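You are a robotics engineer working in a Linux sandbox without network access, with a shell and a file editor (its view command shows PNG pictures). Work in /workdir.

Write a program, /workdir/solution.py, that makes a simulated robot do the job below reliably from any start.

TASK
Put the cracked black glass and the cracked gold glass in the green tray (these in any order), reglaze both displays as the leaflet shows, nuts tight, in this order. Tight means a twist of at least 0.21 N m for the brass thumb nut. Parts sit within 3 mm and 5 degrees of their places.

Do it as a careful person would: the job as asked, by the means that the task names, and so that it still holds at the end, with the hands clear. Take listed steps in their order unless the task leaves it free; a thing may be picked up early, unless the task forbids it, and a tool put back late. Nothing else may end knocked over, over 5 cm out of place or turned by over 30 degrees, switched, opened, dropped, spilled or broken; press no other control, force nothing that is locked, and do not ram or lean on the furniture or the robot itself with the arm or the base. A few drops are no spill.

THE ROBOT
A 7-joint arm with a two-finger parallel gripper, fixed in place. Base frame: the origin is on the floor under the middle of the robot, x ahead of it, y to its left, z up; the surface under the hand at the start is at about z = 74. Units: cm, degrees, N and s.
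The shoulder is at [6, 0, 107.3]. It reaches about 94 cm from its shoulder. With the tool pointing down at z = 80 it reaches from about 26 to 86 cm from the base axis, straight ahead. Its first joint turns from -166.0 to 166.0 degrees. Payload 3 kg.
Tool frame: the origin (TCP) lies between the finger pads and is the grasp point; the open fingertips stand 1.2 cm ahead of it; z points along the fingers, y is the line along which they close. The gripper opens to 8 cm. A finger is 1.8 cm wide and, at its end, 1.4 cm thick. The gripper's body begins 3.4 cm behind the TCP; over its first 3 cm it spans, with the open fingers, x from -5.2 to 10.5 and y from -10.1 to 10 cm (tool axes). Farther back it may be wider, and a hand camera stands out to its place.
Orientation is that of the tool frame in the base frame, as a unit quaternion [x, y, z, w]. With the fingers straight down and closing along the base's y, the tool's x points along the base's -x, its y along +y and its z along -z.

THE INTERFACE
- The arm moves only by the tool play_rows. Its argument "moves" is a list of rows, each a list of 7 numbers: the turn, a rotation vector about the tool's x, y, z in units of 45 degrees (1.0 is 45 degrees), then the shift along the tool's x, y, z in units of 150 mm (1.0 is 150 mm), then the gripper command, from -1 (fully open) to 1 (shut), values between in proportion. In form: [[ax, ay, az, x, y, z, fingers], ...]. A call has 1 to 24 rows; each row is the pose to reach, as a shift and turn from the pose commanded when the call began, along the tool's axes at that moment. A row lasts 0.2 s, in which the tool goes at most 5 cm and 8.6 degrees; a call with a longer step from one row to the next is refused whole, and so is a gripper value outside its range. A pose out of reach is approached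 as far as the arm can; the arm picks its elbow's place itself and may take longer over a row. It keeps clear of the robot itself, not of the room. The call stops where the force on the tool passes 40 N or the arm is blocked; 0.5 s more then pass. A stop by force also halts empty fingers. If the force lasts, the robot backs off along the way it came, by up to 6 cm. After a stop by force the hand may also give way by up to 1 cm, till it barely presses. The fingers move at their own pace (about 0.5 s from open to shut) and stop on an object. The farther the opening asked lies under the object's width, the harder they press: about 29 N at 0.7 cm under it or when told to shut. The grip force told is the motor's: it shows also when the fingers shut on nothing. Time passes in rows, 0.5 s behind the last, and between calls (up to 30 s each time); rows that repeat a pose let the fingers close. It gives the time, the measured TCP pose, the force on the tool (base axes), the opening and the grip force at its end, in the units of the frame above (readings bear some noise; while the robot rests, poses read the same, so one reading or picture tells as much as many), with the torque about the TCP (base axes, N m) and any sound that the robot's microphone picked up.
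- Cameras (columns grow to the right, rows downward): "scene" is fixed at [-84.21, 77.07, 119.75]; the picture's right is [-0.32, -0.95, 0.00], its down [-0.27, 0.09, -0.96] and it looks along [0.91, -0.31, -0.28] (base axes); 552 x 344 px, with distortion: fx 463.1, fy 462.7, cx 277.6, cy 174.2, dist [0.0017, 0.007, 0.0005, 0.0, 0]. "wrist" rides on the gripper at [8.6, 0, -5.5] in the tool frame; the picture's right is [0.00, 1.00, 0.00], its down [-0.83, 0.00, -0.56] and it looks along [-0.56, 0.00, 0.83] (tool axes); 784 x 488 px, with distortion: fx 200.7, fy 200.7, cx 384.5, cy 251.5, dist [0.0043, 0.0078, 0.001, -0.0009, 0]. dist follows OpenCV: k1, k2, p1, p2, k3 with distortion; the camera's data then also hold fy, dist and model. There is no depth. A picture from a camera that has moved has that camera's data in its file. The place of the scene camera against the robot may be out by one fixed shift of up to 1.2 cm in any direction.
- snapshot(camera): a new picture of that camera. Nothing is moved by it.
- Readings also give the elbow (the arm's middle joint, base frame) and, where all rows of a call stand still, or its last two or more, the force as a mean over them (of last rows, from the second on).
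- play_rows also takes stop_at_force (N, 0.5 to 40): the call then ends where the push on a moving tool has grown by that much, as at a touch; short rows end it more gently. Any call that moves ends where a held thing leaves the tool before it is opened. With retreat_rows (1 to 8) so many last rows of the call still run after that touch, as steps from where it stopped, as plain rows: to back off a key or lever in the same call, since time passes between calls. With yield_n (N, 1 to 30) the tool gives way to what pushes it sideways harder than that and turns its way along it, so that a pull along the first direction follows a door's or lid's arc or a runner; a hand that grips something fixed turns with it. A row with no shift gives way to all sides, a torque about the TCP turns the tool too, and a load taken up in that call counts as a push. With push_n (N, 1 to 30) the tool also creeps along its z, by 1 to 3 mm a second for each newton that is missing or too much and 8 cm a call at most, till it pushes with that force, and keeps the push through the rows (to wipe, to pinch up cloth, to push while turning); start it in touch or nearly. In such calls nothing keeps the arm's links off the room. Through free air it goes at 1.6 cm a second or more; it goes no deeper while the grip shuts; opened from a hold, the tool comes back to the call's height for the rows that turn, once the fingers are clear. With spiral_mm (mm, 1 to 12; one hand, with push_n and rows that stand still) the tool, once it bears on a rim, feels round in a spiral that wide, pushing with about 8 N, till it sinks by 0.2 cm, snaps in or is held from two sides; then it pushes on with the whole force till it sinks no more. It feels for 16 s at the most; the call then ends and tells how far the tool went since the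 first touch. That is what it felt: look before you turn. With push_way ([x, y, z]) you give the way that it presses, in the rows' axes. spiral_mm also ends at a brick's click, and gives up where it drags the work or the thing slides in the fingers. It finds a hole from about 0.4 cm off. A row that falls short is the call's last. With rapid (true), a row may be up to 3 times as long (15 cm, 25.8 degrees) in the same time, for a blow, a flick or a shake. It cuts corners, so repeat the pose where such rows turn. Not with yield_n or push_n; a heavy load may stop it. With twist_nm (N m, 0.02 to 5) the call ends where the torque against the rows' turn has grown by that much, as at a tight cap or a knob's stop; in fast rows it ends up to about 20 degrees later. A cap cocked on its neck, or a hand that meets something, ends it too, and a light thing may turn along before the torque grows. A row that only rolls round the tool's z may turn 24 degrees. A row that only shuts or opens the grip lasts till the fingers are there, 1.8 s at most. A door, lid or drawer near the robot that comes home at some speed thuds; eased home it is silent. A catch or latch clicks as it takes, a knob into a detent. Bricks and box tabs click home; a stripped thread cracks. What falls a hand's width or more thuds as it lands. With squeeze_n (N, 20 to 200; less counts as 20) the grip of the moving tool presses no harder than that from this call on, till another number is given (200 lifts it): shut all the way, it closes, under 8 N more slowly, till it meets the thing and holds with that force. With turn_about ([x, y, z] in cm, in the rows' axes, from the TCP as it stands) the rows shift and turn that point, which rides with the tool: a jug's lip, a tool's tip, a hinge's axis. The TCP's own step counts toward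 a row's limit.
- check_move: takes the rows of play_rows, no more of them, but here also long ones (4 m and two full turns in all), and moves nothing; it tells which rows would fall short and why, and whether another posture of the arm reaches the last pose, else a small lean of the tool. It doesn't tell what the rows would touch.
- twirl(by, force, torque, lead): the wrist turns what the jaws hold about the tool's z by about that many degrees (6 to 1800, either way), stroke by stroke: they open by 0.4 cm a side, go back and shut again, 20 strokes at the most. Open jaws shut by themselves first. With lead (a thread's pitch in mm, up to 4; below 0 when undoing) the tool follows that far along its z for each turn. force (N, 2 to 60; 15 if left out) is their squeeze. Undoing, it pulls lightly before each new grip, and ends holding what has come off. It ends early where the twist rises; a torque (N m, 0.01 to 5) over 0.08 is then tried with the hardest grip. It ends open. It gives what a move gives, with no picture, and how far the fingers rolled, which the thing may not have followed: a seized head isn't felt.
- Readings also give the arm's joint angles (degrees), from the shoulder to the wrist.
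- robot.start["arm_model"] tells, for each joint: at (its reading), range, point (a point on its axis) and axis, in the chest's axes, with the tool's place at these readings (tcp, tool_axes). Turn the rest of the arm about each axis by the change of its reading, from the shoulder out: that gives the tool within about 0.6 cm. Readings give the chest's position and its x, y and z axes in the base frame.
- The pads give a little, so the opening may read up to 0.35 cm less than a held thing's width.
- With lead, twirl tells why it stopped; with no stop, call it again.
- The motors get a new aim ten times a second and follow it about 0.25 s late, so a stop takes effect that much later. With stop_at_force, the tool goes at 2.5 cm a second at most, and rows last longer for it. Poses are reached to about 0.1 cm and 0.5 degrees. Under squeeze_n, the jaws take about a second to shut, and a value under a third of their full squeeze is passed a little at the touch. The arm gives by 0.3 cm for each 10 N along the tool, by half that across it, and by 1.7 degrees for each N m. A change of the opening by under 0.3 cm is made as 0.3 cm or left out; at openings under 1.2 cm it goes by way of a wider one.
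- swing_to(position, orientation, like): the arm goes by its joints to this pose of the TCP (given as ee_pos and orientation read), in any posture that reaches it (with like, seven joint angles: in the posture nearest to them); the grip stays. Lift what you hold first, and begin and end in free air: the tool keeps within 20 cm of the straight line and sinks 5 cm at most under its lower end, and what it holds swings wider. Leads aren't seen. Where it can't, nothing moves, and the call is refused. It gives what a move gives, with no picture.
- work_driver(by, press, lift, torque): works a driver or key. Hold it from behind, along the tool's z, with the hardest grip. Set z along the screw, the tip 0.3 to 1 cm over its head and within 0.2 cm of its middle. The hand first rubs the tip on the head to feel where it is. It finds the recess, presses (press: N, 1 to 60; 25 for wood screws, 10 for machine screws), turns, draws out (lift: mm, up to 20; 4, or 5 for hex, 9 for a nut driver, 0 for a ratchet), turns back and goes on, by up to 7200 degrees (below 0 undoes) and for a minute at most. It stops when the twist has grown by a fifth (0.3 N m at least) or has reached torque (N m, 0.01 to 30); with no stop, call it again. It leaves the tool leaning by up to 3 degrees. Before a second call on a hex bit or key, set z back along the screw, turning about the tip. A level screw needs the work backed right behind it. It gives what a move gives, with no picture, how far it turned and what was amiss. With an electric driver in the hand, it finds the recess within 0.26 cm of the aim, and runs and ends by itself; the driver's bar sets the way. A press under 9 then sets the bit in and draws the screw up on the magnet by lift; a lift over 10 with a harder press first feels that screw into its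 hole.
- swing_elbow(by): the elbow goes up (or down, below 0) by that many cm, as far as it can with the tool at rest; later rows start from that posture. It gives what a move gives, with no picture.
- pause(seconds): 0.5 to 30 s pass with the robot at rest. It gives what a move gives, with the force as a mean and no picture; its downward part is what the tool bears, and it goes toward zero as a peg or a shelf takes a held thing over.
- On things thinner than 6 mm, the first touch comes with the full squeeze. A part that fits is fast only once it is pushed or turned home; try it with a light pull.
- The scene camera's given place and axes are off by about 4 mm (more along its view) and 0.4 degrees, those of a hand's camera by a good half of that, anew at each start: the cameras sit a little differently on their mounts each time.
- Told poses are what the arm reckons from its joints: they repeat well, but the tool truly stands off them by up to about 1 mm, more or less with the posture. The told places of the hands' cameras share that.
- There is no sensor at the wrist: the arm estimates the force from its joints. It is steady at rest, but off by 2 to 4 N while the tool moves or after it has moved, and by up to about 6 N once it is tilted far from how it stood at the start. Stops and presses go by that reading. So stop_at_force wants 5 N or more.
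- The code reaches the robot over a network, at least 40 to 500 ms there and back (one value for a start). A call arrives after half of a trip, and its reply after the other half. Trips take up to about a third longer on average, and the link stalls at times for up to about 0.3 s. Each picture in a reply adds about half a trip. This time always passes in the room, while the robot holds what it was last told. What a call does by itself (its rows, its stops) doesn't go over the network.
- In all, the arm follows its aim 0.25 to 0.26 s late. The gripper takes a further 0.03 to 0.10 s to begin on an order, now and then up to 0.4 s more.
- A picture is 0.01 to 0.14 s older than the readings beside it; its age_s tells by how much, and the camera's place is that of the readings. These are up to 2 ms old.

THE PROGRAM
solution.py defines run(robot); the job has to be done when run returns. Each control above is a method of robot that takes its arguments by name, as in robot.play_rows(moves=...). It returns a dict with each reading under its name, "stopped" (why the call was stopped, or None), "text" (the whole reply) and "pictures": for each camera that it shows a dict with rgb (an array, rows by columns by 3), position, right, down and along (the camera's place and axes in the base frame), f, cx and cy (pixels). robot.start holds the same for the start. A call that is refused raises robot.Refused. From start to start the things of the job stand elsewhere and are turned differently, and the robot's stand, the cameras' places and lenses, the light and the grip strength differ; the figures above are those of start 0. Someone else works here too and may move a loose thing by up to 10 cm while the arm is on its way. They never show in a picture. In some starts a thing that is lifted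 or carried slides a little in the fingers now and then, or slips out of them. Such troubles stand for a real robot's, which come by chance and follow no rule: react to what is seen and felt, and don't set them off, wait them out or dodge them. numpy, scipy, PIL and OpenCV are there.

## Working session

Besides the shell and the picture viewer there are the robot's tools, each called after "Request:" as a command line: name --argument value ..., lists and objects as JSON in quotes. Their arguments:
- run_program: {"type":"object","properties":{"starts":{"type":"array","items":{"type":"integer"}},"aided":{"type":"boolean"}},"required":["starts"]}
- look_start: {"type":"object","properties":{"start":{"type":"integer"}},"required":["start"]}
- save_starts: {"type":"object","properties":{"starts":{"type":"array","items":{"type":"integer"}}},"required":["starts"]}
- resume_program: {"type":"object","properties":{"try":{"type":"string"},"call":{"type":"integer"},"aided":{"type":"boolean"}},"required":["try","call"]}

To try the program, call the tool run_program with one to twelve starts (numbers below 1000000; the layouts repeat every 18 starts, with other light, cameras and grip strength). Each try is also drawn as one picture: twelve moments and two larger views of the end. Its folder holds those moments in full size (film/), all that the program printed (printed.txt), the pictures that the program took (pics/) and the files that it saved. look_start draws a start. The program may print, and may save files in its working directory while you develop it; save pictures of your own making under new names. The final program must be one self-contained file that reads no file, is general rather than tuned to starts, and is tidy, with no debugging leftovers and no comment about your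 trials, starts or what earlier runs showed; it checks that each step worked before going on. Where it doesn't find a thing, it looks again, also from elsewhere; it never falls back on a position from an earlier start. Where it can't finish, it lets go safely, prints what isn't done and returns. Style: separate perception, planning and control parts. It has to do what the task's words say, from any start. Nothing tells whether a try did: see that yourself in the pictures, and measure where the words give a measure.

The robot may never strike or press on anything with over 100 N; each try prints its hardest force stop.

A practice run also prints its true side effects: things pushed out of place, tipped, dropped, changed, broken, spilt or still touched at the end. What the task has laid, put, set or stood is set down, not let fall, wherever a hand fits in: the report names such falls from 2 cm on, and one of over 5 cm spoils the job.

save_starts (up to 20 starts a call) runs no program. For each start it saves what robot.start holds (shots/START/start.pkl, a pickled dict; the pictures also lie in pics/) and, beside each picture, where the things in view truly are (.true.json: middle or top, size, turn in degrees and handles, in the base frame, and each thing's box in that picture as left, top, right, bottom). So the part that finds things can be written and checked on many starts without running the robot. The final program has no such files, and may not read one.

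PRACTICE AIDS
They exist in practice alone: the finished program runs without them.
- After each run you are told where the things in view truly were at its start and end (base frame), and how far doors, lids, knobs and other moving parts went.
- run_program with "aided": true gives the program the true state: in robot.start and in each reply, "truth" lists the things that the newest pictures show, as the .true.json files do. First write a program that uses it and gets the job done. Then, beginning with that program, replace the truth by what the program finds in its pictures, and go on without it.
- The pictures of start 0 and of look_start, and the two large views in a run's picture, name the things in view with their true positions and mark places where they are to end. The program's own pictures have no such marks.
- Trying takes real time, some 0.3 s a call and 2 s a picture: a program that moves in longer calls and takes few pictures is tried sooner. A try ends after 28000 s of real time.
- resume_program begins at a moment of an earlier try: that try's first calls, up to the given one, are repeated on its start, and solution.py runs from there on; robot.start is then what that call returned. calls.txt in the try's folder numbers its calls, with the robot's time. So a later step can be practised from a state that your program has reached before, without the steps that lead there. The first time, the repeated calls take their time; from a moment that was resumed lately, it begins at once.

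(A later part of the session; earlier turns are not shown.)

Request:
run_program --starts '[300,301,302,303,304,305,306,307,308,309,310,311]' --aided true

```text
start 300: the program ran to its end; ended at 1400 s after 694 calls; force stops 0; side effects: none; picture: runs/031_start300/film.png
truly, at the start (base frame, cm): cracked black glass middle [15.4, 60.8, 76.8], turned -46.0 degrees; scrap top [31.1, 66.0, 74.4], turned -72.0 degrees; cracked gold glass middle [21.8, 54.2, 76.8], turned -46.0 degrees; bare display middle [14.2, 59.7, 76.6], turned -46.0 degrees; new white glass middle [55.6, 22.1, 76.6], turned -38.0 degrees; orange press pad middle [8.5, 68.9, 76.7], turned -59.0 degrees; black guide bar middle [55.2, 58.1, 74.7], turned -61.0 degrees; bare display middle [20.6, 53.1, 76.6], turned -46.0 degrees; new white glass middle [62.8, 16.4, 76.6], turned -38.0 degrees; orange press pad middle [21.2, 81.4, 76.7], turned -44.0 degrees; black guide bar middle [28.9, 37.3, 74.7], turned 139.0 degrees; clear press plate middle [70.5, 35.2, 75.7], turned -57.0 degrees; brass thumb nut middle [46.2, 23.5, 74.7], turned 52.0 degrees; brass thumb nut middle [36.4, 20.8, 74.7], turned -86.0 degrees; display rest middle [17.4, 56.4, 75.2], turned -46.0 degrees; press pad rest middle [8.5, 68.9, 75.2], turned -59.0 degrees
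truly, at the end (base frame, cm): cracked black glass middle [31.7, 64.7, 74.7], turned -73.0 degrees; scrap top [31.1, 66.0, 74.4], turned -72.0 degrees; cracked gold glass middle [30.7, 67.5, 74.5], turned -73.0 degrees; new white glass middle [45.6, 41.3, 76.9], turned -45.0 degrees; orange press pad middle [45.6, 41.3, 77.2], turned -45.0 degrees; black guide bar middle [47.2, 48.8, 76.7], turned -45.0 degrees; new white glass middle [39.7, 47.3, 76.9], turned -45.0 degrees; orange press pad middle [39.7, 47.3, 77.2], turned 135.0 degrees; black guide bar middle [38.1, 39.7, 76.7], turned 135.0 degrees; clear press plate middle [42.7, 44.2, 79.2], turned -45.0 degrees; brass thumb nut middle [49.5, 37.3, 79.0], turned -12.0 degrees; brass thumb nut middle [35.7, 51.2, 79.0], turned -107.0 degrees; bonding mould middle [42.6, 44.2, 76.8], turned -45.0 degrees; green tray middle [31.1, 66.0, 75.2], turned -72.0 degrees; display rest middle [17.4, 56.4, 75.2], turned -46.0 degrees; press pad rest middle [8.5, 68.9, 75.2], turned -59.0 degrees
Both displays are reglazed and the nuts are tight.

start 301: the program ran to its end; ended at 375 s after 245 calls; force stops 0; side effects: none; picture: runs/031_start301/film.png
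truly, at the start (base frame, cm): cracked black glass middle [43.1, 34.0, 76.8], turned -87.0 degrees; scrap top [59.9, 27.3, 74.4], turned 88.0 degrees; cracked gold glass middle [43.7, 24.8, 76.8], turned -87.0 degrees; bare display middle [41.5, 33.9, 76.6], turned -87.0 degrees; new white glass middle [46.6, -17.6, 76.6], turned -86.0 degrees; orange press pad middle [38.4, 43.3, 76.7], turned -89.0 degrees; black guide bar middle [65.1, 3.2, 74.7], turned -101.0 degrees; bare display middle [42.1, 24.7, 76.6], turned -87.0 degrees; new white glass middle [47.2, -26.8, 76.6], turned -86.0 degrees; orange press pad middle [56.7, 47.1, 76.7], turned -98.0 degrees; black guide bar middle [33.7, 3.6, 74.7], turned 95.0 degrees; clear press plate middle [68.7, -24.9, 75.7], turned -179.0 degrees; brass thumb nut middle [44.4, -34.9, 74.7], turned 15.0 degrees; brass thumb nut middle [33.9, -20.5, 74.7], turned 90.0 degrees; press pad rest middle [38.4, 43.3, 75.2], turned -89.0 degrees; display rest middle [41.8, 29.3, 75.2], turned -87.0 degrees
truly, at the end (base frame, cm): cracked black glass middle [59.9, 25.8, 74.7], turned -92.0 degrees; scrap top [59.9, 27.3, 74.4], turned 88.0 degrees; cracked gold glass middle [59.9, 28.9, 74.5], turned -93.0 degrees; bare display middle [51.5, 10.3, 76.7], turned -90.0 degrees; new white glass middle [46.6, -17.6, 76.6], turned -86.0 degrees; orange press pad middle [38.4, 43.3, 76.7], turned -89.0 degrees; black guide bar middle [67.6, 10.3, 74.7], turned -101.0 degrees; bare display middle [51.5, 1.9, 76.7], turned -90.0 degrees; new white glass middle [47.2, -26.8, 76.6], turned -86.0 degrees; orange press pad middle [56.7, 47.1, 76.7], turned -98.0 degrees; black guide bar middle [45.1, 6.1, 76.7], turned 90.0 degrees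; clear press plate middle [68.7, -24.9, 75.7], turned -179.0 degrees; brass thumb nut middle [44.4, -34.9, 74.7], turned 15.0 degrees; brass thumb nut middle [33.9, -20.5, 74.7], turned 90.0 degrees; bonding mould middle [51.5, 6.1, 76.8], turned -90.0 degrees; new glass rest middle [46.9, -22.2, 75.2], turned -86.0 degrees
Stopped: the black guide bar lies where the hand cannot take it. Not done: set the guide bars on their dowels; lay the new glasses; lay the press pads; set the press plate over the studs; put the nuts on the studs; tighten the nuts.

start 302: the program ran to its end; ended at 1389 s after 711 calls; force stops 0; side effects: none; picture: runs/031_start302/film.png
truly, at the start (base frame, cm): cracked black glass middle [18.1, 50.8, 76.8], turned -43.0 degrees; scrap top [31.6, 60.0, 74.4], turned -45.0 degrees; cracked gold glass middle [24.8, 44.6, 76.8], turned -43.0 degrees; bare display middle [17.0, 49.6, 76.6], turned -43.0 degrees; new white glass middle [56.5, 16.8, 76.6], turned -25.0 degrees; orange press pad middle [9.5, 61.0, 76.7], turned -18.0 degrees; black guide bar middle [51.0, 53.1, 74.7], turned -4.0 degrees; bare display middle [23.7, 43.4, 76.6], turned -43.0 degrees; new white glass middle [64.8, 12.9, 76.6], turned -25.0 degrees; orange press pad middle [21.0, 71.0, 76.7], turned -50.0 degrees; black guide bar middle [28.5, 28.9, 74.7], turned 130.0 degrees; clear press plate middle [71.1, 29.1, 75.7], turned -44.0 degrees; brass thumb nut middle [55.5, 3.4, 74.7], turned 28.0 degrees; brass thumb nut middle [37.8, 14.8, 74.7], turned -63.0 degrees; new glass rest middle [60.7, 14.9, 75.2], turned -25.0 degrees; bonding mould middle [42.7, 37.2, 76.8], turned -45.0 degrees
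truly, at the end (base frame, cm): cracked black glass middle [30.3, 61.5, 74.7], turned -45.0 degrees; scrap top [31.4, 60.3, 74.4], turned -45.0 degrees; cracked gold glass middle [32.7, 59.0, 74.5], turned -45.0 degrees; new white glass middle [45.8, 34.2, 76.9], turned -45.0 degrees; orange press pad middle [39.7, 40.1, 77.2], turned -45.0 degrees; black guide bar middle [47.3, 41.7, 76.7], turned -45.0 degrees; bare display middle [45.7, 34.2, 76.7], turned -45.0 degrees; new white glass middle [39.8, 40.1, 76.9], turned -45.0 degrees; orange press pad middle [45.8, 34.2, 77.2], turned -45.0 degrees; black guide bar middle [38.2, 32.6, 76.7], turned 135.0 degrees; clear press plate middle [42.7, 37.0, 79.2], turned -45.0 degrees; brass thumb nut middle [35.8, 44.1, 79.0], turned 136.0 degrees; brass thumb nut middle [49.6, 30.2, 79.0], turned -100.0 degrees; bonding mould middle [42.7, 37.2, 76.8], turned -45.0 degrees; display rest middle [20.4, 46.5, 75.2], turned -43.0 degrees; green tray middle [31.4, 60.3, 75.2], turned -45.0 degrees
Both displays are reglazed and the nuts are tight.

start 303: the program ran to its end; ended at 1295 s after 632 calls; force stops 0; side effects: none; picture: runs/031_start303/film.png
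truly, at the start (base frame, cm): cracked black glass middle [21.6, 59.1, 76.8], turned -47.0 degrees; scrap top [37.6, 66.3, 74.4], turned -45.0 degrees; cracked gold glass middle [27.9, 52.3, 76.8], turned -47.0 degrees; bare display middle [20.4, 58.0, 76.6], turned -47.0 degrees; new white glass middle [53.7, 23.0, 76.6], turned -45.0 degrees; orange press pad middle [16.5, 67.9, 76.7], turned -51.0 degrees; black guide bar middle [62.9, 50.5, 74.7], turned -43.0 degrees; bare display middle [26.7, 51.3, 76.6], turned -47.0 degrees; new white glass middle [60.3, 16.5, 76.6], turned -45.0 degrees; orange press pad middle [31.0, 83.2, 76.7], turned -42.0 degrees; black guide bar middle [38.9, 33.4, 74.7], turned 120.0 degrees; clear press plate middle [77.3, 31.6, 75.7], turned -96.0 degrees; brass thumb nut middle [68.7, 14.7, 74.7], turned 112.0 degrees; brass thumb nut middle [66.9, 7.9, 74.7], turned -60.0 degrees; new glass rest middle [57.0, 19.8, 75.2], turned -45.0 degrees; bonding mould middle [49.8, 44.3, 76.8], turned -45.0 degrees
truly, at the end (base frame, cm): cracked black glass middle [36.6, 67.4, 74.7], turned -46.0 degrees; scrap top [37.6, 66.4, 74.4], turned -45.0 degrees; cracked gold glass middle [38.7, 65.2, 74.5], turned -45.0 degrees; new white glass middle [52.8, 41.3, 76.9], turned -45.0 degrees; orange press pad middle [52.9, 41.3, 77.2], turned -45.0 degrees; black guide bar middle [54.4, 48.8, 76.7], turned -45.0 degrees; new white glass middle [46.9, 47.2, 76.9], turned -44.0 degrees; orange press pad middle [46.9, 47.2, 77.2], turned 135.0 degrees; black guide bar middle [45.4, 39.7, 76.7], turned 135.0 degrees; clear press plate middle [49.9, 44.3, 79.2], turned -45.0 degrees; brass thumb nut middle [56.8, 37.4, 79.0], turned 169.0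 degrees; brass thumb nut middle [42.8, 51.2, 79.0], turned 33.0 degrees; bonding mould middle [49.8, 44.3, 76.8], turned -45.0 degrees; green tray middle [37.6, 66.4, 75.2], turned -45.0 degrees; display rest middle [23.6, 54.6, 75.2], turned -47.0 degrees; leaflet middle [67.1, 72.1, 87.3], turned -37.0 degrees
Both displays are reglazed and the nuts are tight.

start 304: the program ran to its end; ended at 342 s after 228 calls; force stops 0; side effects: none; picture: runs/031_start304/film.png
truly, at the start (base frame, cm): cracked black glass middle [9.5, 57.2, 76.8], turned -50.0 degrees; scrap top [25.1, 69.7, 74.4], turned -43.0 degrees; cracked gold glass middle [15.4, 50.1, 76.8], turned -50.0 degrees; bare display middle [8.3, 56.2, 76.6], turned -50.0 degrees; new white glass middle [40.8, 21.0, 76.6], turned -31.0 degrees; orange press pad middle [-0.4, 61.9, 76.7], turned -36.0 degrees; black guide bar middle [49.5, 56.4, 74.7], turned 109.0 degrees; bare display middle [14.2, 49.1, 76.6], turned -50.0 degrees; new white glass middle [48.7, 16.3, 76.6], turned -31.0 degrees; orange press pad middle [9.3, 75.3, 76.7], turned -71.0 degrees; black guide bar middle [28.9, 32.3, 74.7], turned 140.0 degrees; clear press plate middle [61.4, 31.6, 75.7], turned -45.0 degrees; brass thumb nut middle [57.0, 13.2, 74.7], turned -40.0 degrees; brass thumb nut middle [52.6, 9.0, 74.7], turned 116.0 degrees; bonding mould middle [35.6, 44.3, 76.8], turned -45.0 degrees; new glass rest middle [44.7, 18.6, 75.2], turned -31.0 degrees
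truly, at the end (base frame, cm): cracked black glass middle [24.2, 70.8, 74.7], turned -43.0 degrees; scrap top [25.1, 69.7, 74.4], turned -43.0 degrees; cracked gold glass middle [26.3, 68.8, 74.5], turned -43.0 degrees; bare display middle [32.7, 47.2, 76.7], turned -45.0 degrees; new white glass middle [40.8, 28.5, 75.1], turned -63.0 degrees; orange press pad middle [-0.4, 61.9, 76.7], turned -36.0 degrees; black guide bar middle [40.1, 48.8, 76.7], turned -45.0 degrees; bare display middle [38.6, 41.3, 76.7], turned -45.0 degrees; new white glass middle [48.7, 16.3, 76.6], turned -31.0 degrees; orange press pad middle [9.3, 75.3, 76.7], turned -71.0 degrees; black guide bar middle [31.1, 39.7, 76.7], turned 135.0 degrees; clear press plate middle [61.4, 31.6, 75.7], turned -45.0 degrees; brass thumb nut middle [57.0, 13.2, 74.7], turned -40.0 degrees; brass thumb nut middle [52.6, 9.0, 74.7], turned 116.0 degrees; bonding mould middle [35.6, 44.3, 76.8], turned -45.0 degrees; new glass rest middle [44.7, 18.6, 75.2], turned -31.0 degrees
Stopped: the new white glass lies where the hand cannot take it. Not done: lay the new glasses; lay the press pads; set the press plate over the studs; put the nuts on the studs; tighten the nuts.

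start 305: the program ran to its end; ended at 1486 s after 807 calls; force stops 0; side effects: none; picture: runs/031_start305/film.png
truly, at the start (base frame, cm): cracked black glass middle [14.9, 58.5, 76.8], turned -42.0 degrees; scrap top [31.6, 67.1, 74.4], turned -45.0 degrees; cracked gold glass middle [21.7, 52.4, 76.8], turned -42.0 degrees; bare display middle [13.8, 57.3, 76.6], turned -42.0 degrees; new white glass middle [48.6, 24.2, 76.6], turned -45.0 degrees; orange press pad middle [6.0, 64.2, 76.7], turned -53.0 degrees; black guide bar middle [57.2, 54.1, 74.7], turned -68.0 degrees; bare display middle [20.6, 51.2, 76.6], turned -42.0 degrees; new white glass middle [55.1, 17.7, 76.6], turned -45.0 degrees; orange press pad middle [24.9, 81.3, 76.7], turned -32.0 degrees; black guide bar middle [35.1, 32.2, 74.7], turned 136.0 degrees; clear press plate middle [68.6, 33.0, 75.7], turned 90.0 degrees; brass thumb nut middle [42.8, 15.6, 74.7], turned 99.0 degrees; brass thumb nut middle [62.3, 10.7, 74.7], turned 27.0 degrees; new glass rest middle [51.9, 21.0, 75.2], turned -45.0 degrees; bonding mould middle [42.7, 44.3, 76.8], turned -45.0 degrees
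truly, at the end (base frame, cm): cracked black glass middle [30.5, 68.2, 74.7], turned -45.0 degrees; scrap top [31.4, 67.4, 74.4], turned -45.0 degrees; cracked gold glass middle [32.6, 66.2, 74.5], turned -46.0 degrees; new white glass middle [45.5, 41.6, 76.9], turned -45.0 degrees; orange press pad middle [39.6, 47.4, 77.2], turned -45.0 degrees; black guide bar middle [47.0, 49.1, 76.7], turned -45.0 degrees; bare display middle [45.5, 41.5, 76.7], turned -45.0 degrees; new white glass middle [39.4, 47.5, 76.9], turned -45.0 degrees; orange press pad middle [45.3, 41.6, 77.2], turned 135.0 degrees; black guide bar middle [38.0, 40.0, 76.7], turned 135.0 degrees; clear press plate middle [42.6, 44.5, 79.2], turned 135.0 degrees; brass thumb nut middle [49.5, 37.5, 79.0], turned 85.0 degrees; brass thumb nut middle [35.6, 51.4, 79.0], turned 126.0 degrees; bonding mould middle [42.5, 44.5, 76.8], turned -45.0 degrees; green tray middle [31.4, 67.4, 75.2], turned -45.0 degrees; display rest middle [17.2, 54.3, 75.2], turned -42.0 degrees
Both displays are reglazed and the nuts are tight.

start 306: the program ran to its end; ended at 1327 s after 663 calls; force stops 0; side effects: none; picture: runs/031_start306/film.png
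truly, at the start (base frame, cm): cracked black glass middle [14.1, 47.9, 76.8], turned -59.0 degrees; scrap top [30.2, 59.8, 74.4], turned 132.0 degrees; cracked gold glass middle [18.8, 40.0, 76.8], turned -59.0 degrees; bare display middle [12.8, 47.1, 76.6], turned -59.0 degrees; new white glass middle [45.7, 15.6, 76.6], turned -53.0 degrees; orange press pad middle [6.9, 56.6, 76.7], turned -20.0 degrees; black guide bar middle [54.4, 40.1, 74.7], turned -30.0 degrees; bare display middle [17.5, 39.2, 76.6], turned -59.0 degrees; new white glass middle [51.3, 8.3, 76.6], turned -53.0 degrees; orange press pad middle [18.6, 67.9, 76.7], turned -56.0 degrees; black guide bar middle [28.2, 21.6, 74.7], turned -55.0 degrees; clear press plate middle [69.1, 22.5, 75.7], turned -36.0 degrees; brass thumb nut middle [65.1, 8.4, 74.7], turned 166.0 degrees; brass thumb nut middle [57.5, -3.8, 74.7], turned 20.0 degrees; bonding mould middle [39.2, 33.7, 76.8], turned -45.0 degrees; new glass rest middle [48.5, 12.0, 75.2], turned -53.0 degrees
truly, at the end (base frame, cm): cracked black glass middle [31.3, 58.6, 74.7], turned -48.0 degrees; scrap top [30.2, 59.8, 74.4], turned 132.0 degrees; cracked gold glass middle [29.3, 61.0, 74.5], turned -48.0 degrees; new white glass middle [42.1, 30.7, 76.9], turned -45.0 degrees; orange press pad middle [42.0, 30.7, 77.2], turned -46.0 degrees; black guide bar middle [43.6, 38.2, 76.7], turned -45.0 degrees; new white glass middle [36.2, 36.6, 76.9], turned -45.0 degrees; orange press pad middle [36.2, 36.6, 77.2], turned -45.0 degrees; black guide bar middle [34.6, 29.2, 76.7], turned 135.0 degrees; clear press plate middle [39.2, 33.7, 79.2], turned -45.0 degrees; brass thumb nut middle [46.1, 26.7, 79.0], turned -147.0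 degrees; brass thumb nut middle [32.2, 40.6, 79.0], turned 139.0 degrees; bonding mould middle [39.1, 33.7, 76.8], turned -45.0 degrees; new glass rest middle [48.5, 12.0, 75.2], turned -53.0 degrees; leaflet middle [63.4, 59.2, 87.3], turned -44.0 degrees; display rest middle [15.1, 43.1, 75.2], turned -59.0 degrees
Both displays are reglazed and the nuts are tight.

start 307: the program ran to its end; ended at 1342 s after 674 calls; force stops 0; side effects: none; picture: runs/031_start307/film.png
truly, at the start (base frame, cm): cracked black glass middle [9.9, 62.6, 76.8], turned -45.0 degrees; scrap top [28.7, 66.5, 74.4], turned -133.0 degrees; cracked gold glass middle [16.4, 56.1, 76.8], turned -45.0 degrees; bare display middle [8.8, 61.4, 76.6], turned -45.0 degrees; new white glass middle [47.6, 29.9, 76.6], turned -46.0 degrees; orange press pad middle [0.5, 68.1, 76.7], turned -51.0 degrees; black guide bar middle [52.3, 57.9, 74.7], turned 118.0 degrees; bare display middle [15.3, 55.0, 76.6], turned -45.0 degrees; new white glass middle [53.9, 23.3, 76.6], turned -46.0 degrees; orange press pad middle [19.1, 83.8, 76.7], turned -35.0 degrees; black guide bar middle [25.6, 36.9, 74.7], turned 133.0 degrees; clear press plate middle [67.1, 36.1, 75.7], turned -25.0 degrees; brass thumb nut middle [51.0, 9.9, 74.7], turned 57.0 degrees; brass thumb nut middle [57.2, 12.9, 74.7], turned 116.0 degrees; display rest middle [12.0, 58.2, 75.2], turned -45.0 degrees; press pad rest middle [0.5, 68.1, 75.2], turned -51.0 degrees
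truly, at the end (base frame, cm): cracked black glass middle [27.6, 65.3, 74.7], turned 47.0 degrees; scrap top [28.7, 66.5, 74.4], turned -133.0 degrees; cracked gold glass middle [29.7, 67.6, 74.5], turned 47.0 degrees; new white glass middle [41.9, 44.8, 76.9], turned -45.0 degrees; orange press pad middle [36.1, 50.8, 77.2], turned -46.0 degrees; black guide bar middle [43.6, 52.4, 76.7], turned -45.0 degrees; new white glass middle [36.1, 50.8, 76.9], turned -45.0 degrees; orange press pad middle [42.0, 44.9, 77.2], turned 135.0 degrees; black guide bar middle [34.5, 43.3, 76.7], turned 135.0 degrees; clear press plate middle [39.1, 47.8, 79.2], turned -45.0 degrees; brass thumb nut middle [32.1, 54.8, 79.0], turned 158.0 degrees; brass thumb nut middle [45.9, 40.9, 79.0], turned -152.0 degrees; bonding mould middle [39.0, 47.8, 76.8], turned -45.0 degrees; green tray middle [28.7, 66.5, 75.2], turned -133.0 degrees; display rest middle [12.0, 58.2, 75.2], turned -45.0 degrees; press pad rest middle [19.1, 83.7, 75.2], turned -35.0 degrees
Both displays are reglazed and the nuts are tight.

start 308: the program ran to its end; ended at 1415 s after 773 calls; force stops 0; side effects: none; picture: runs/031_start308/film.png
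truly, at the start (base frame, cm): cracked black glass middle [6.7, 49.7, 76.8], turned -34.0 degrees; scrap top [27.3, 62.1, 74.4], turned -156.0 degrees; cracked gold glass middle [14.2, 44.5, 76.8], turned -34.0 degrees; bare display middle [5.8, 48.4, 76.6], turned -34.0 degrees; new white glass middle [39.5, 15.4, 76.6], turned -53.0 degrees; orange press pad middle [0.5, 56.5, 76.7], turned -42.0 degrees; black guide bar middle [47.3, 49.5, 74.7], turned -81.0 degrees; bare display middle [13.3, 43.2, 76.6], turned -34.0 degrees; new white glass middle [45.0, 8.1, 76.6], turned -53.0 degrees; orange press pad middle [13.2, 71.5, 76.7], turned -37.0 degrees; black guide bar middle [20.4, 30.3, 74.7], turned -16.0 degrees; clear press plate middle [66.1, 25.9, 75.7], turned 150.0 degrees; brass thumb nut middle [57.7, 16.3, 74.7], turned -131.0 degrees; brass thumb nut middle [50.9, 21.1, 74.7], turned 175.0 degrees; new glass rest middle [42.3, 11.8, 75.2], turned -53.0 degrees; bonding mould middle [35.6, 37.2, 76.8], turned -45.0 degrees
truly, at the end (base frame, cm): cracked black glass middle [25.9, 61.5, 74.7], turned 24.0 degrees; scrap top [27.3, 62.1, 74.4], turned -156.0 degrees; cracked gold glass middle [28.7, 62.7, 74.5], turned 24.0 degrees; new white glass middle [38.8, 34.3, 76.9], turned -46.0 degrees; orange press pad middle [38.8, 34.3, 77.2], turned -46.0 degrees; black guide bar middle [40.5, 41.8, 76.7], turned -46.0 degrees; new white glass middle [33.0, 40.3, 76.9], turned -46.0 degrees; orange press pad middle [33.0, 40.4, 77.2], turned -46.0 degrees; black guide bar middle [31.2, 32.9, 76.8], turned 133.0 degrees; clear press plate middle [35.7, 37.5, 80.1], turned 133.0 degrees; brass thumb nut middle [29.0, 44.4, 79.0], turned 169.0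 degrees; brass thumb nut middle [42.2, 30.7, 80.9], turned -52.0 degrees; bonding mould middle [35.8, 37.3, 76.8], turned -46.0 degrees; new glass rest middle [42.3, 11.8, 75.2], turned -53.0 degrees; leaflet middle [61.4, 60.7, 87.3], turned -44.0 degrees; green tray middle [27.3, 62.1, 75.2], turned -156.0 degrees
Stopped: a nut is not seen on its stud. Not done: tighten the nuts.

start 309: the program ran to its end; ended at 276 s after 128 calls; force stops 0; side effects: none; picture: runs/031_start309/film.png
truly, at the start (base frame, cm): cracked black glass middle [38.9, 36.4, 76.8], turned -86.0 degrees; scrap top [66.1, 29.1, 74.4], turned -93.0 degrees; cracked gold glass middle [39.6, 27.2, 76.8], turned -86.0 degrees; bare display middle [37.3, 36.2, 76.6], turned -86.0 degrees; new white glass middle [44.0, -15.2, 76.6], turned -85.0 degrees; orange press pad middle [40.3, 46.1, 76.7], turned -108.0 degrees; black guide bar middle [67.6, 5.7, 74.7], turned -108.0 degrees; bare display middle [38.0, 27.1, 76.6], turned -86.0 degrees; new white glass middle [44.7, -24.4, 76.6], turned -85.0 degrees; orange press pad middle [68.0, 47.1, 76.7], turned -101.0 degrees; black guide bar middle [36.2, 6.2, 74.7], turned 108.0 degrees; clear press plate middle [63.8, -22.3, 75.7], turned 112.0 degrees; brass thumb nut middle [33.0, -27.8, 74.7], turned 129.0 degrees; brass thumb nut middle [32.5, -17.7, 74.7], turned 82.0 degrees; bonding mould middle [51.5, 6.1, 76.8], turned -90.0 degrees; display rest middle [37.6, 31.7, 75.2], turned -86.0 degrees
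truly, at the end (base frame, cm): cracked black glass middle [66.2, 27.6, 74.7], turned -92.0 degrees; scrap top [66.1, 29.1, 74.4], turned -93.0 degrees; cracked gold glass middle [66.3, 30.7, 74.5], turned -93.0 degrees; bare display middle [37.3, 36.2, 76.6], turned -86.0 degrees; new white glass middle [44.0, -15.2, 76.6], turned -85.0 degrees; orange press pad middle [40.3, 46.1, 76.7], turned -108.0 degrees; black guide bar middle [67.6, 5.7, 74.7], turned -108.0 degrees; bare display middle [41.9, 14.7, 76.2], turned -94.0 degrees; new white glass middle [44.7, -24.4, 76.6], turned -85.0 degrees; orange press pad middle [68.0, 47.1, 76.7], turned -101.0 degrees; black guide bar middle [36.2, 6.2, 74.7], turned 108.0 degrees; clear press plate middle [63.8, -22.3, 75.7], turned 112.0 degrees; brass thumb nut middle [33.0, -27.8, 74.7], turned 129.0 degrees; brass thumb nut middle [32.5, -17.7, 74.7], turned 82.0 degrees; new glass rest middle [44.4, -19.8, 75.2], turned -85.0 degrees; bonding mould middle [51.5, 6.1, 76.8], turned -90.0 degrees
Stopped: the bare display was not found. Not done: lay the displays on their beds; set the guide bars on their dowels; lay the new glasses; lay the press pads; set the press plate over the studs; put the nuts on the studs; tighten the nuts.

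start 310: the program ran to its end; ended at 1246 s after 637 calls; force stops 0; side effects: none; picture: runs/031_start310/film.png
truly, at the start (base frame, cm): cracked black glass middle [19.1, 62.4, 76.8], turned -46.0 degrees; scrap top [35.1, 70.7, 74.4], turned -45.0 degrees; cracked gold glass middle [25.5, 55.8, 76.8], turned -46.0 degrees; bare display middle [18.0, 61.3, 76.6], turned -46.0 degrees; new white glass middle [53.4, 29.3, 76.6], turned -32.0 degrees; orange press pad middle [8.9, 69.9, 76.7], turned -42.0 degrees; black guide bar middle [53.9, 59.6, 74.7], turned 142.0 degrees; bare display middle [24.4, 54.7, 76.6], turned -46.0 degrees; new white glass middle [61.2, 24.5, 76.6], turned -32.0 degrees; orange press pad middle [21.7, 78.9, 76.7], turned -67.0 degrees; black guide bar middle [32.4, 40.3, 74.7], turned 144.0 degrees; clear press plate middle [75.7, 35.2, 75.7], turned -52.0 degrees; brass thumb nut middle [48.4, 18.9, 74.7], turned 107.0 degrees; brass thumb nut middle [62.4, 7.8, 74.7], turned 105.0 degrees; display rest middle [21.2, 58.0, 75.2], turned -46.0 degrees; bonding mould middle [46.2, 47.8, 76.8], turned -45.0 degrees
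truly, at the end (base frame, cm): cracked black glass middle [34.0, 71.7, 74.7], turned -45.0 degrees; scrap top [35.1, 70.7, 74.4], turned -45.0 degrees; cracked gold glass middle [36.1, 69.5, 74.5], turned -45.0 degrees; new white glass middle [49.2, 44.9, 76.9], turned -44.0 degrees; orange press pad middle [43.3, 50.8, 77.2], turned -44.0 degrees; black guide bar middle [50.7, 52.4, 76.7], turned -45.0 degrees; new white glass middle [43.3, 50.8, 76.9], turned -44.0 degrees; orange press pad middle [49.3, 44.9, 77.2], turned 135.0 degrees; black guide bar middle [41.7, 43.3, 76.7], turned 135.0 degrees; clear press plate middle [46.2, 47.8, 79.2], turned -45.0 degrees; brass thumb nut middle [53.2, 40.9, 79.0], turned -166.0 degrees; brass thumb nut middle [39.3, 54.7, 79.0], turned -160.0 degrees; bonding mould middle [46.2, 47.8, 76.8], turned -45.0 degrees; new glass rest middle [57.3, 26.9, 75.2], turned -32.0 degrees; green tray middle [35.1, 70.7, 75.2], turned -45.0 degrees; leaflet middle [58.7, 79.2, 87.3], turned -35.0 degrees
Both displays are reglazed and the nuts are tight.

start 311: the program ran to its end; ended at 1849 s after 950 calls; force stops 0; side effects: none; picture: runs/031_start311/film.png
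truly, at the start (base frame, cm): cracked black glass middle [19.2, 53.1, 76.8], turned -51.0 degrees; scrap top [32.1, 63.6, 74.4], turned 51.0 degrees; cracked gold glass middle [25.0, 45.9, 76.8], turned -51.0 degrees; bare display middle [18.0, 52.1, 76.6], turned -51.0 degrees; new white glass middle [56.0, 21.9, 76.6], turned -60.0 degrees; orange press pad middle [11.8, 63.0, 76.7], turned -51.0 degrees; black guide bar middle [65.1, 44.0, 74.7], turned 152.0 degrees; bare display middle [23.8, 44.9, 76.6], turned -51.0 degrees; new white glass middle [60.6, 13.9, 76.6], turned -60.0 degrees; orange press pad middle [20.7, 74.2, 76.7], turned -53.0 degrees; black guide bar middle [39.2, 25.6, 74.7], turned 143.0 degrees; clear press plate middle [79.5, 27.8, 75.7], turned -128.0 degrees; brass thumb nut middle [68.5, 5.8, 74.7], turned -173.0 degrees; brass thumb nut middle [51.8, 8.2, 74.7], turned -102.0 degrees; display rest middle [20.9, 48.5, 75.2], turned -51.0 degrees; press pad rest middle [11.8, 63.0, 75.2], turned -51.0 degrees
truly, at the end (base frame, cm): cracked black glass middle [31.4, 62.9, 74.7], turned 51.0 degrees; scrap top [32.4, 64.0, 74.4], turned 51.0 degrees; cracked gold glass middle [33.1, 64.9, 74.5], turned 51.0 degrees; new white glass middle [49.2, 37.8, 76.9], turned -45.0 degrees; orange press pad middle [49.1, 37.8, 77.2], turned -45.0 degrees; black guide bar middle [50.8, 45.3, 76.7], turned -45.0 degrees; new white glass middle [43.3, 43.8, 76.9], turned -45.0 degrees; orange press pad middle [43.2, 43.7, 77.2], turned -45.0 degrees; black guide bar middle [41.7, 36.2, 76.7], turned 135.0 degrees; clear press plate middle [46.2, 40.7, 79.2], turned -45.0 degrees; brass thumb nut middle [39.3, 47.7, 79.0], turned -114.0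 degrees; brass thumb nut middle [53.1, 33.8, 79.0], turned -122.0 degrees; bonding mould middle [46.2, 40.7, 76.8], turned -45.0 degrees; green tray middle [32.4, 64.0, 75.2], turned 51.0 degrees; display rest middle [20.9, 48.5, 75.2], turned -51.0 degrees; press pad rest middle [11.8, 63.0, 75.2], turned -51.0 degrees
Both displays are reglazed and the nuts are tight.
```

```bash
cd /workdir && python3 dev/st.py 031; for s in 300 311; do grep -A60 "nut at" runs/031_start$s/trace.txt | grep -E "twirl|RESISTS|gap" | cut -c1-170; done | head -70
```

```text
031_start300 guiba:gL4... whigl:g..s..s..s....s..s..s..... prepa:.. prepa:gL6... thunu:gF real 1774s c
031_start301 blagl:g..PF.. bardi:.. guiba:gL13sF real 427s cp
031_start302 prepa:Fg... prepl:g..s@. thunu:g..s. real 1796s c
031_start303 prepa:gL18... real 1657s c
031_start304 bardi:.. guiba:gL4... whigl:g[DROP]F real 374s cp
031_start305 bardi:.. guiba:. whigl:g..s... prepa:gL6...F prepa:Fg...Fg... thunu:NF real 1846s c
031_start306 whigl:g..s..s..... prepl:g..s@. real 1643s c
031_start307 guiba:. prepa:gL12... thunu:g..s@. real 1699s c
031_start308 bardi:g..s... prepl:g..s@. thunu:g[DROP]FF thunu:s real 1884s c
031_start309 bardi:g[DROP]F real 279s cp
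031_start310  real 1555s c
031_start311 blagl:. whigl:g..s..s....s..s..s..s....s.PFg[DROP]Fg[DROP]F whigl:g..s..s......s..s..s..s..s.PF prepl:g[DROP]F real 2251s c
  #506 gap 0.74 (9.81 0.03 2.99 y-0.6 t-0.1,0.0)
  #507 twirl 900 rolled 900.0 strokes 6 z80.42 q7 97.9 t842.2 
  #517 gap 0.46 (9.80 0.02 2.71 y1.9 t-0.1,-0.0)
  #518 twirl 900 rolled 900.0 strokes 6 z80.14 q7 96.8 t912.2 
  #528 gap 0.15 (9.80 0.01 2.40 y9.7 t-0.0,0.0)
  #529 twirl 293 rolled 293.0 strokes 3 z80.01 q7 38.2 t950.5 
  #537 gap -0.00 (9.79 -0.01 2.25 y13.2 t0.0,-0.0)
  #550 gap 0.82 (-9.80 0.00 3.07 y13.6 t-0.0,-0.0)
  #551 twirl 900 rolled 900.0 strokes 6 z80.45 q7 103.6 t1041.3 
  #561 gap 0.50 (-9.80 -0.01 2.75 y2.6 t0.0,-0.0)
  #562 twirl 900 rolled 900.0 strokes 6 z80.1 q7 104.5 t1113.2 
  #572 gap 0.17 (-9.81 -0.01 2.42 y11.8 t0.0,-0.0)
  #573 twirl 355 rolled 355.0 strokes 3 z80.02 q7 99.7 t1151.8 
  #582 gap 0.06 (-9.80 -0.01 2.31 y14.0 t0.0,-0.0)
  #590 gap 0.06 (-9.80 0.01 2.31 y13.3 t-0.0,0.0)
  #591 twirl 150 rolled 150.0 strokes 2 z79.97 q7 78.1 t1190.7 
  #600 gap 0.05 (-9.80 0.00 2.30 y15.8 t0.0,-0.0)
  RESISTS True 28.5 -10/10 -12/10 -12/10 6/7 10/7 7/14 7/14 -1/10 -18/10 2/7 30/7 -2/10 -4/14 -12/14 -21/10 -15/150
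  #629 gap 0.05 (9.81 0.02 2.30 y13.7 t-0.1,0.0)
  #630 twirl 150 rolled 108.0 strokes 3 z80.03 q7 10.4 t1266.7 the twist at the wrist rose to the torque asked for
  #638 gap -0.01 (9.80 0.01 2.24 y17.5 t-0.0,0.0)
  RESISTS True 28.6 -11/14 2/14 -5/14 4/10 -14/7 27/7 17/10 0/14 -19/14 -10/10 -11/7 23/7 23/10 11/14 -9/14 -11/154
  #667 gap -0.02 (-9.80 0.02 2.23 y15.4 t-0.1,0.0)
  #668 twirl 150 rolled 126.0 strokes 6 z79.91 q7 -42.4 t1359.4 the twist at the wrist rose to the torque asked for
  #676 gap -0.00 (-9.80 0.01 2.25 y13.5 t-0.0,-0.0)
  RESISTS True 28.4 -3/14 -13/14 -10/10 6/7 17/7 24/10 6/14 -15/14 -16/10 -5/7 17/7 20/10 12/14 -3/14 -18/10 -16/150
  #693 gap 0.70 (9.80 0.01 2.95 y5.1 t-0.1,0.0)
  #694 twirl 900 rolled 900.0 strokes 6 z80.32 q7 97.4 t1203.0 
  #704 gap 0.43 (9.80 0.01 2.68 y4.9 t-0.0,-0.0)
  #705 twirl 900 rolled 900.0 strokes 6 z80.12 q7 96.6 t1276.6 
  #715 gap 0.08 (9.80 0.01 2.33 y11.2 t-0.0,0.0)
  #728 gap 0.72 (-9.80 0.02 2.97 y13.5 t-0.1,0.0)
  #729 twirl 900 rolled 900.0 strokes 6 z80.51 q7 98.9 t1371.9 
  #739 gap 0.40 (-9.81 0.00 2.65 y0.7 t-0.0,-0.0)
  #740 twirl 900 rolled 900.0 strokes 6 z79.98 q7 98.9 t1444.7 
  #750 gap 0.12 (-9.80 -0.00 2.37 y20.8 t0.0,-0.0)
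  #751 twirl 202 rolled 202.0 strokes 2 z79.99 q7 118.4 t1473.4 
  #760 gap 0.03 (-9.80 -0.00 2.28 y9.0 t-0.0,0.0)
  #768 gap 0.03 (-9.80 -0.01 2.28 y4.1 t0.0,-0.0)
  #769 twirl 150 rolled 150.0 strokes 2 z79.97 q7 74.2 t1513.3 
  #778 gap 0.02 (-9.81 -0.02 2.27 y13.4 t0.1,-0.0)
  RESISTS False 29.7 11/12 11/12 10/12 15/12 22/12 3/12 -6/12 -11/12 -8/12 -2/12 2/12 -9/12 -8/8 1/5 0/5 -3/145
  #807 gap 0.11 (9.80 -0.00 2.36 y11.3 t-0.0,-0.0)
  #808 twirl 150 rolled 150.0 strokes 2 z80.08 q7 70.1 t1587.0 
  #817 gap 0.04 (9.80 -0.00 2.29 y10.6 t0.0,-0.0)
  RESISTS False 29.6 -14/5 -13/5 -11/5 5/5 1/5 -3/5 -3/5 3/5 -1/5 9/5 -8/5 -3/5 6/5 8/5 3/5 0/145
  #846 gap -0.01 (-9.81 -0.02 2.24 y14.7 t0.1,-0.1)
  #847 twirl 150 rolled 2.0 strokes 2 z79.98 q7 -50.0 t1663.1 the twist at the wrist rose to the torque asked for
  #855 gap -0.01 (-9.81 -0.02 2.24 y12.7 t0.1,-0.0)
  RESISTS True 29.2 -9/12 -8/12 -2/10 14/5 35/8 22/12 13/12 10/12 -20/10 -13/5 30/5 14/10 14/12 1/15 -13/12 -13/153
  #884 gap 0.03 (9.79 -0.01 2.28 y19.3 t0.0,-0.0)
  #885 twirl 150 rolled 150.0 strokes 2 z79.91 q7 70.4 t1729.3 
  #894 gap -0.05 (9.80 -0.00 2.20 y-0.1 t-0.0,-0.0)
  RESISTS True 29.6 5/5 14/5 12/5 14/5 -2/5 0/5 28/5 35/5 32/8 16/12 2/12 14/12 -12/10 -2/5 25/5 -9/145
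  #923 gap -0.04 (-9.81 -0.01 2.21 y9.7 t0.0,-0.0)
  #924 twirl 150 rolled 12.0 strokes 2 z80.01 q7 -45.3 t1805.9 the twist at the wrist rose to the torque asked for
  #932 gap -0.01 (-9.81 -0.01 2.24 y11.3 t0.0,-0.0)
  RESISTS True 29.5 11/12 8/12 9/12 -15/8 10/5 36/10 22/12 16/12 4/12 7/8 31/5 43/10 24/12 -8/15 5/12 -5/153
```

```bash
cd /workdir && sed -n '/^cracked black/,$p' runs/031_start301/trace.txt | cut -c1-170 | head -90
```

```text
cracked black glass at (-27.95 -8.29 0.54 y3.4 t-0.1,-0.1) t=99.4 #58
  #60 refresh      (-27.92 -8.38 0.69 y3.1 t0.0,0.0) m0.88 moved 0.10/0.2 err[ 0.02 -0.01]
  grasp h90 [ 0.  -0.  -0.8] lean 0 open 7.2
  #67 refresh      (-27.93 -8.39 0.72 y3.2 t-0.0,0.0) m0.84 moved 0.02/0.1 err[ 0.01 -0.  ]
  #72 measure_hold (-19.70 8.32 2.38 y-2.1 t0.2,0.1) m0.70 moved 0.02/0.1 err[ 0.02 -0.03] hold[-0.08 -0.01  0.34]
  #75 measure_hold (-19.74 8.35 0.79 y-1.8 t1.2,0.5) m0.53 moved 0.10/1.7 err[-0.05  0.02] hold[-0.09  0.02  0.24]
  put_back holding=True
  LOOK_FOR cracked black glass #83
   found (-27.90 -8.38 0.64 y3.0 t0.1,0.0)
  locate green tray
  #91 locate       (-21.20 8.40 -2.05 y177.9 t0.0,0.0) m0.92 moved 0.15/0.1 err[ 0.   -0.02]
   same
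  #93 refresh      (-27.88 -8.40 0.68 y2.9 t0.0,0.0) m0.83 moved 0.03/0.1 err[-0.   -0.04]
  grasp h90 [-0.   0.  -0.8] lean 0 open 7.2
  #100 refresh      (-27.89 -8.40 0.70 y2.9 t-0.0,0.0) m0.84 moved 0.01/0.0 err[ 0.   -0.04]
  #105 measure_hold (-19.68 8.32 2.42 y-2.7 t0.3,0.1) m0.72 moved 0.02/0.3 err[ 0.02 -0.05] hold[-0.01 -0.02  0.43]
  #108 measure_hold (-19.71 8.33 0.48 y-3.0 t-3.1,-1.3) m0.59 moved 0.21/3.4 err[-0.07 -0.02] hold[ 0.05 -0.07  0.62]
  #113 measure_hold (-19.88 8.40 0.95 y-1.3 t2.7,1.0) m0.61 moved 0.21/3.3 err[0.01 0.05] hold[-0.   -0.01  0.43]
  #118 measure_hold (-19.75 8.30 0.79 y-2.4 t1.3,-0.1) m0.51 moved 0.08/1.1 err[-0.   -0.08] hold[-0.02 -0.03  0.35]
  #124 measure_hold (-19.74 8.27 -0.53 y-1.8 t-2.0,0.2) m0.56 moved 0.13/2.1 err[-0.13  0.02] hold[ 0.03 -0.03  0.47]
  #127 check        (-19.79 8.32 -1.46 y-1.8 t0.4,3.1) m0.65 moved 0.16/3.8 err[-0.08  0.07]
  LOOK_FOR bare display #127
   found (-18.66 -9.47 0.45 y3.3 t-0.0,0.0)
  LOOK_FOR bare display #131
   found (-27.83 -9.96 0.47 y3.2 t-0.0,0.0)
bare display at (-18.66 -9.47 0.45 y3.3 t-0.0,0.0) t=209.1 #135
  #137 refresh      (-18.64 -9.48 0.49 y3.3 t-0.0,-0.0) m0.87 moved 0.02/0.0 err[-0.08  0.02]
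  grasp h90 [ 0.    2.   -0.75] lean 0 open 6.8
  #144 refresh      (-18.66 -9.48 0.53 y3.3 t-0.1,-0.0) m0.79 moved 0.04/0.1 err[-0.08  0.03]
  #149 measure_hold (4.17 -0.03 2.75 y-0.3 t-0.9,0.0) m0.86 moved 0.04/1.0 err[-0.12 -0.  ] hold[ 2.01 -0.    0.41]
  #152 measure_hold (4.18 -0.02 1.28 y-0.2 t0.9,0.1) m0.85 moved 0.06/0.9 err[-0.01 -0.01] hold[ 2.   -0.    0.35]
  #158 measure_hold (4.25 0.08 0.95 y-0.4 t0.3,-0.1) m0.97 moved 0.01/0.2 err[-0.01  0.03] hold[ 1.99 -0.    0.35]
  #161 measure_hold (4.18 -0.05 1.24 y0.2 t0.0,0.4) m1.00 moved 0.00/0.1 err[-0.04 -0.01] hold[ 2.   -0.    0.35]
  #167 measure_hold (4.18 0.02 0.99 y0.3 t0.2,0.4) m0.99 moved 0.00/0.1 err[-0.07 -0.  ] hold[ 1.99 -0.    0.35]
  #170 check        (4.18 -0.01 0.61 y0.2 t-0.0,-0.1) m0.94 moved 0.04/0.6 err[ 0.   -0.01]
bare display at (-27.83 -9.96 0.47 y3.2 t-0.0,0.0) t=257.0 #170
  #173 refresh      (-27.84 -10.01 0.50 y3.3 t0.0,-0.0) m0.78 moved 0.05/0.1 err[-0.01  0.01]
  grasp h90 [ 0.    2.   -0.75] lean 0 open 6.8
  #180 refresh      (-27.84 -10.00 0.53 y3.3 t-0.1,0.0) m0.80 moved 0.03/0.1 err[-0.    0.01]
  #185 measure_hold (-4.18 -0.01 2.85 y0.2 t0.1,0.0) m0.75 moved 0.02/0.0 err[-0.   -0.04] hold[ 2.02 -0.01  0.37]
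  #188 measure_hold (-4.22 -0.02 1.22 y-0.2 t0.3,0.0) m0.88 moved 0.01/0.1 err[-0.02 -0.  ] hold[ 2.02 -0.01  0.37]
  #194 measure_hold (-4.21 -0.03 0.96 y-0.2 t-0.6,0.1) m0.93 moved 0.01/0.2 err[-0.02 -0.01] hold[ 2.02 -0.01  0.38]
  #197 check        (-4.24 -0.02 0.60 y-0.1 t0.1,-0.2) m0.83 moved 0.03/0.8 err[-0.01  0.01]
black guide bar at (2.45 -17.73 -2.09 y4.9 t-0.0,-0.0) t=294.6 #197
  #200 refresh      (2.48 -17.77 -2.00 y5.0 t0.0,-0.0) m0.85 moved 0.05/0.1 err[ 0.04 -0.01]
  grasp h180 [-0.   -0.    0.25] lean 0 open 3.8
  #207 refresh      (2.47 -17.77 -2.00 y4.9 t-0.0,-0.0) m0.79 moved 0.01/0.1 err[0.04 0.  ]
  #211 measure_hold (-0.01 -6.41 3.21 y0.3 t-0.9,0.2) m0.75 moved 0.01/1.1 err[-0.   -0.01] hold[ 0.01 -0.    1.46]
  #214 measure_hold (0.00 -6.37 1.46 y-0.2 t-0.1,-0.1) m0.77 moved 0.01/0.1 err[ 0.04 -0.03] hold[ 0.   -0.    1.46]
  #220 measure_hold (0.01 -6.42 -0.04 y0.1 t-0.6,-0.2) m0.51 moved 0.06/0.4 err[-0.02 -0.04] hold[0.01 0.02 1.52]
  #223 check        (0.03 -6.42 -0.02 y0.1 t-0.1,-0.0) m0.70 moved 0.03/0.6 err[-0.01 -0.05]
black guide bar at (2.85 13.57 -2.08 y168.4 t0.0,0.0) t=334.7 #223
  #227 refresh      (2.87 13.56 -2.01 y168.5 t0.0,-0.0) m0.85 moved 0.03/0.1 err[-0.03  0.01]
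  grasp h180 [-0.    0.    0.99] lean 13 open 3.9
  #233 STOP lower<_lower<pick: in row 9: the force on the tool changed by as much as was aske F=[0.0, 0.6, 3.5] w=3.92
  #234 refresh      (2.87 13.56 -2.02 y168.5 t0.0,-0.0) m0.43 moved 0.02/0.0 err[-2.53 -7.09]
  put_back holding=False
  LOOK_FOR black guide bar #235
   found (-4.23 16.13 -2.06 y168.9 t-0.0,0.0)
  locate bonding mould
  #243 locate       (-0.01 -0.00 -0.05 y-0.1 t0.1,0.1) m0.90 moved 0.05/0.1 err[ 0.01 -0.02]
   same
  put_back holding=False
real 427s cpu 23s pictures 75
```

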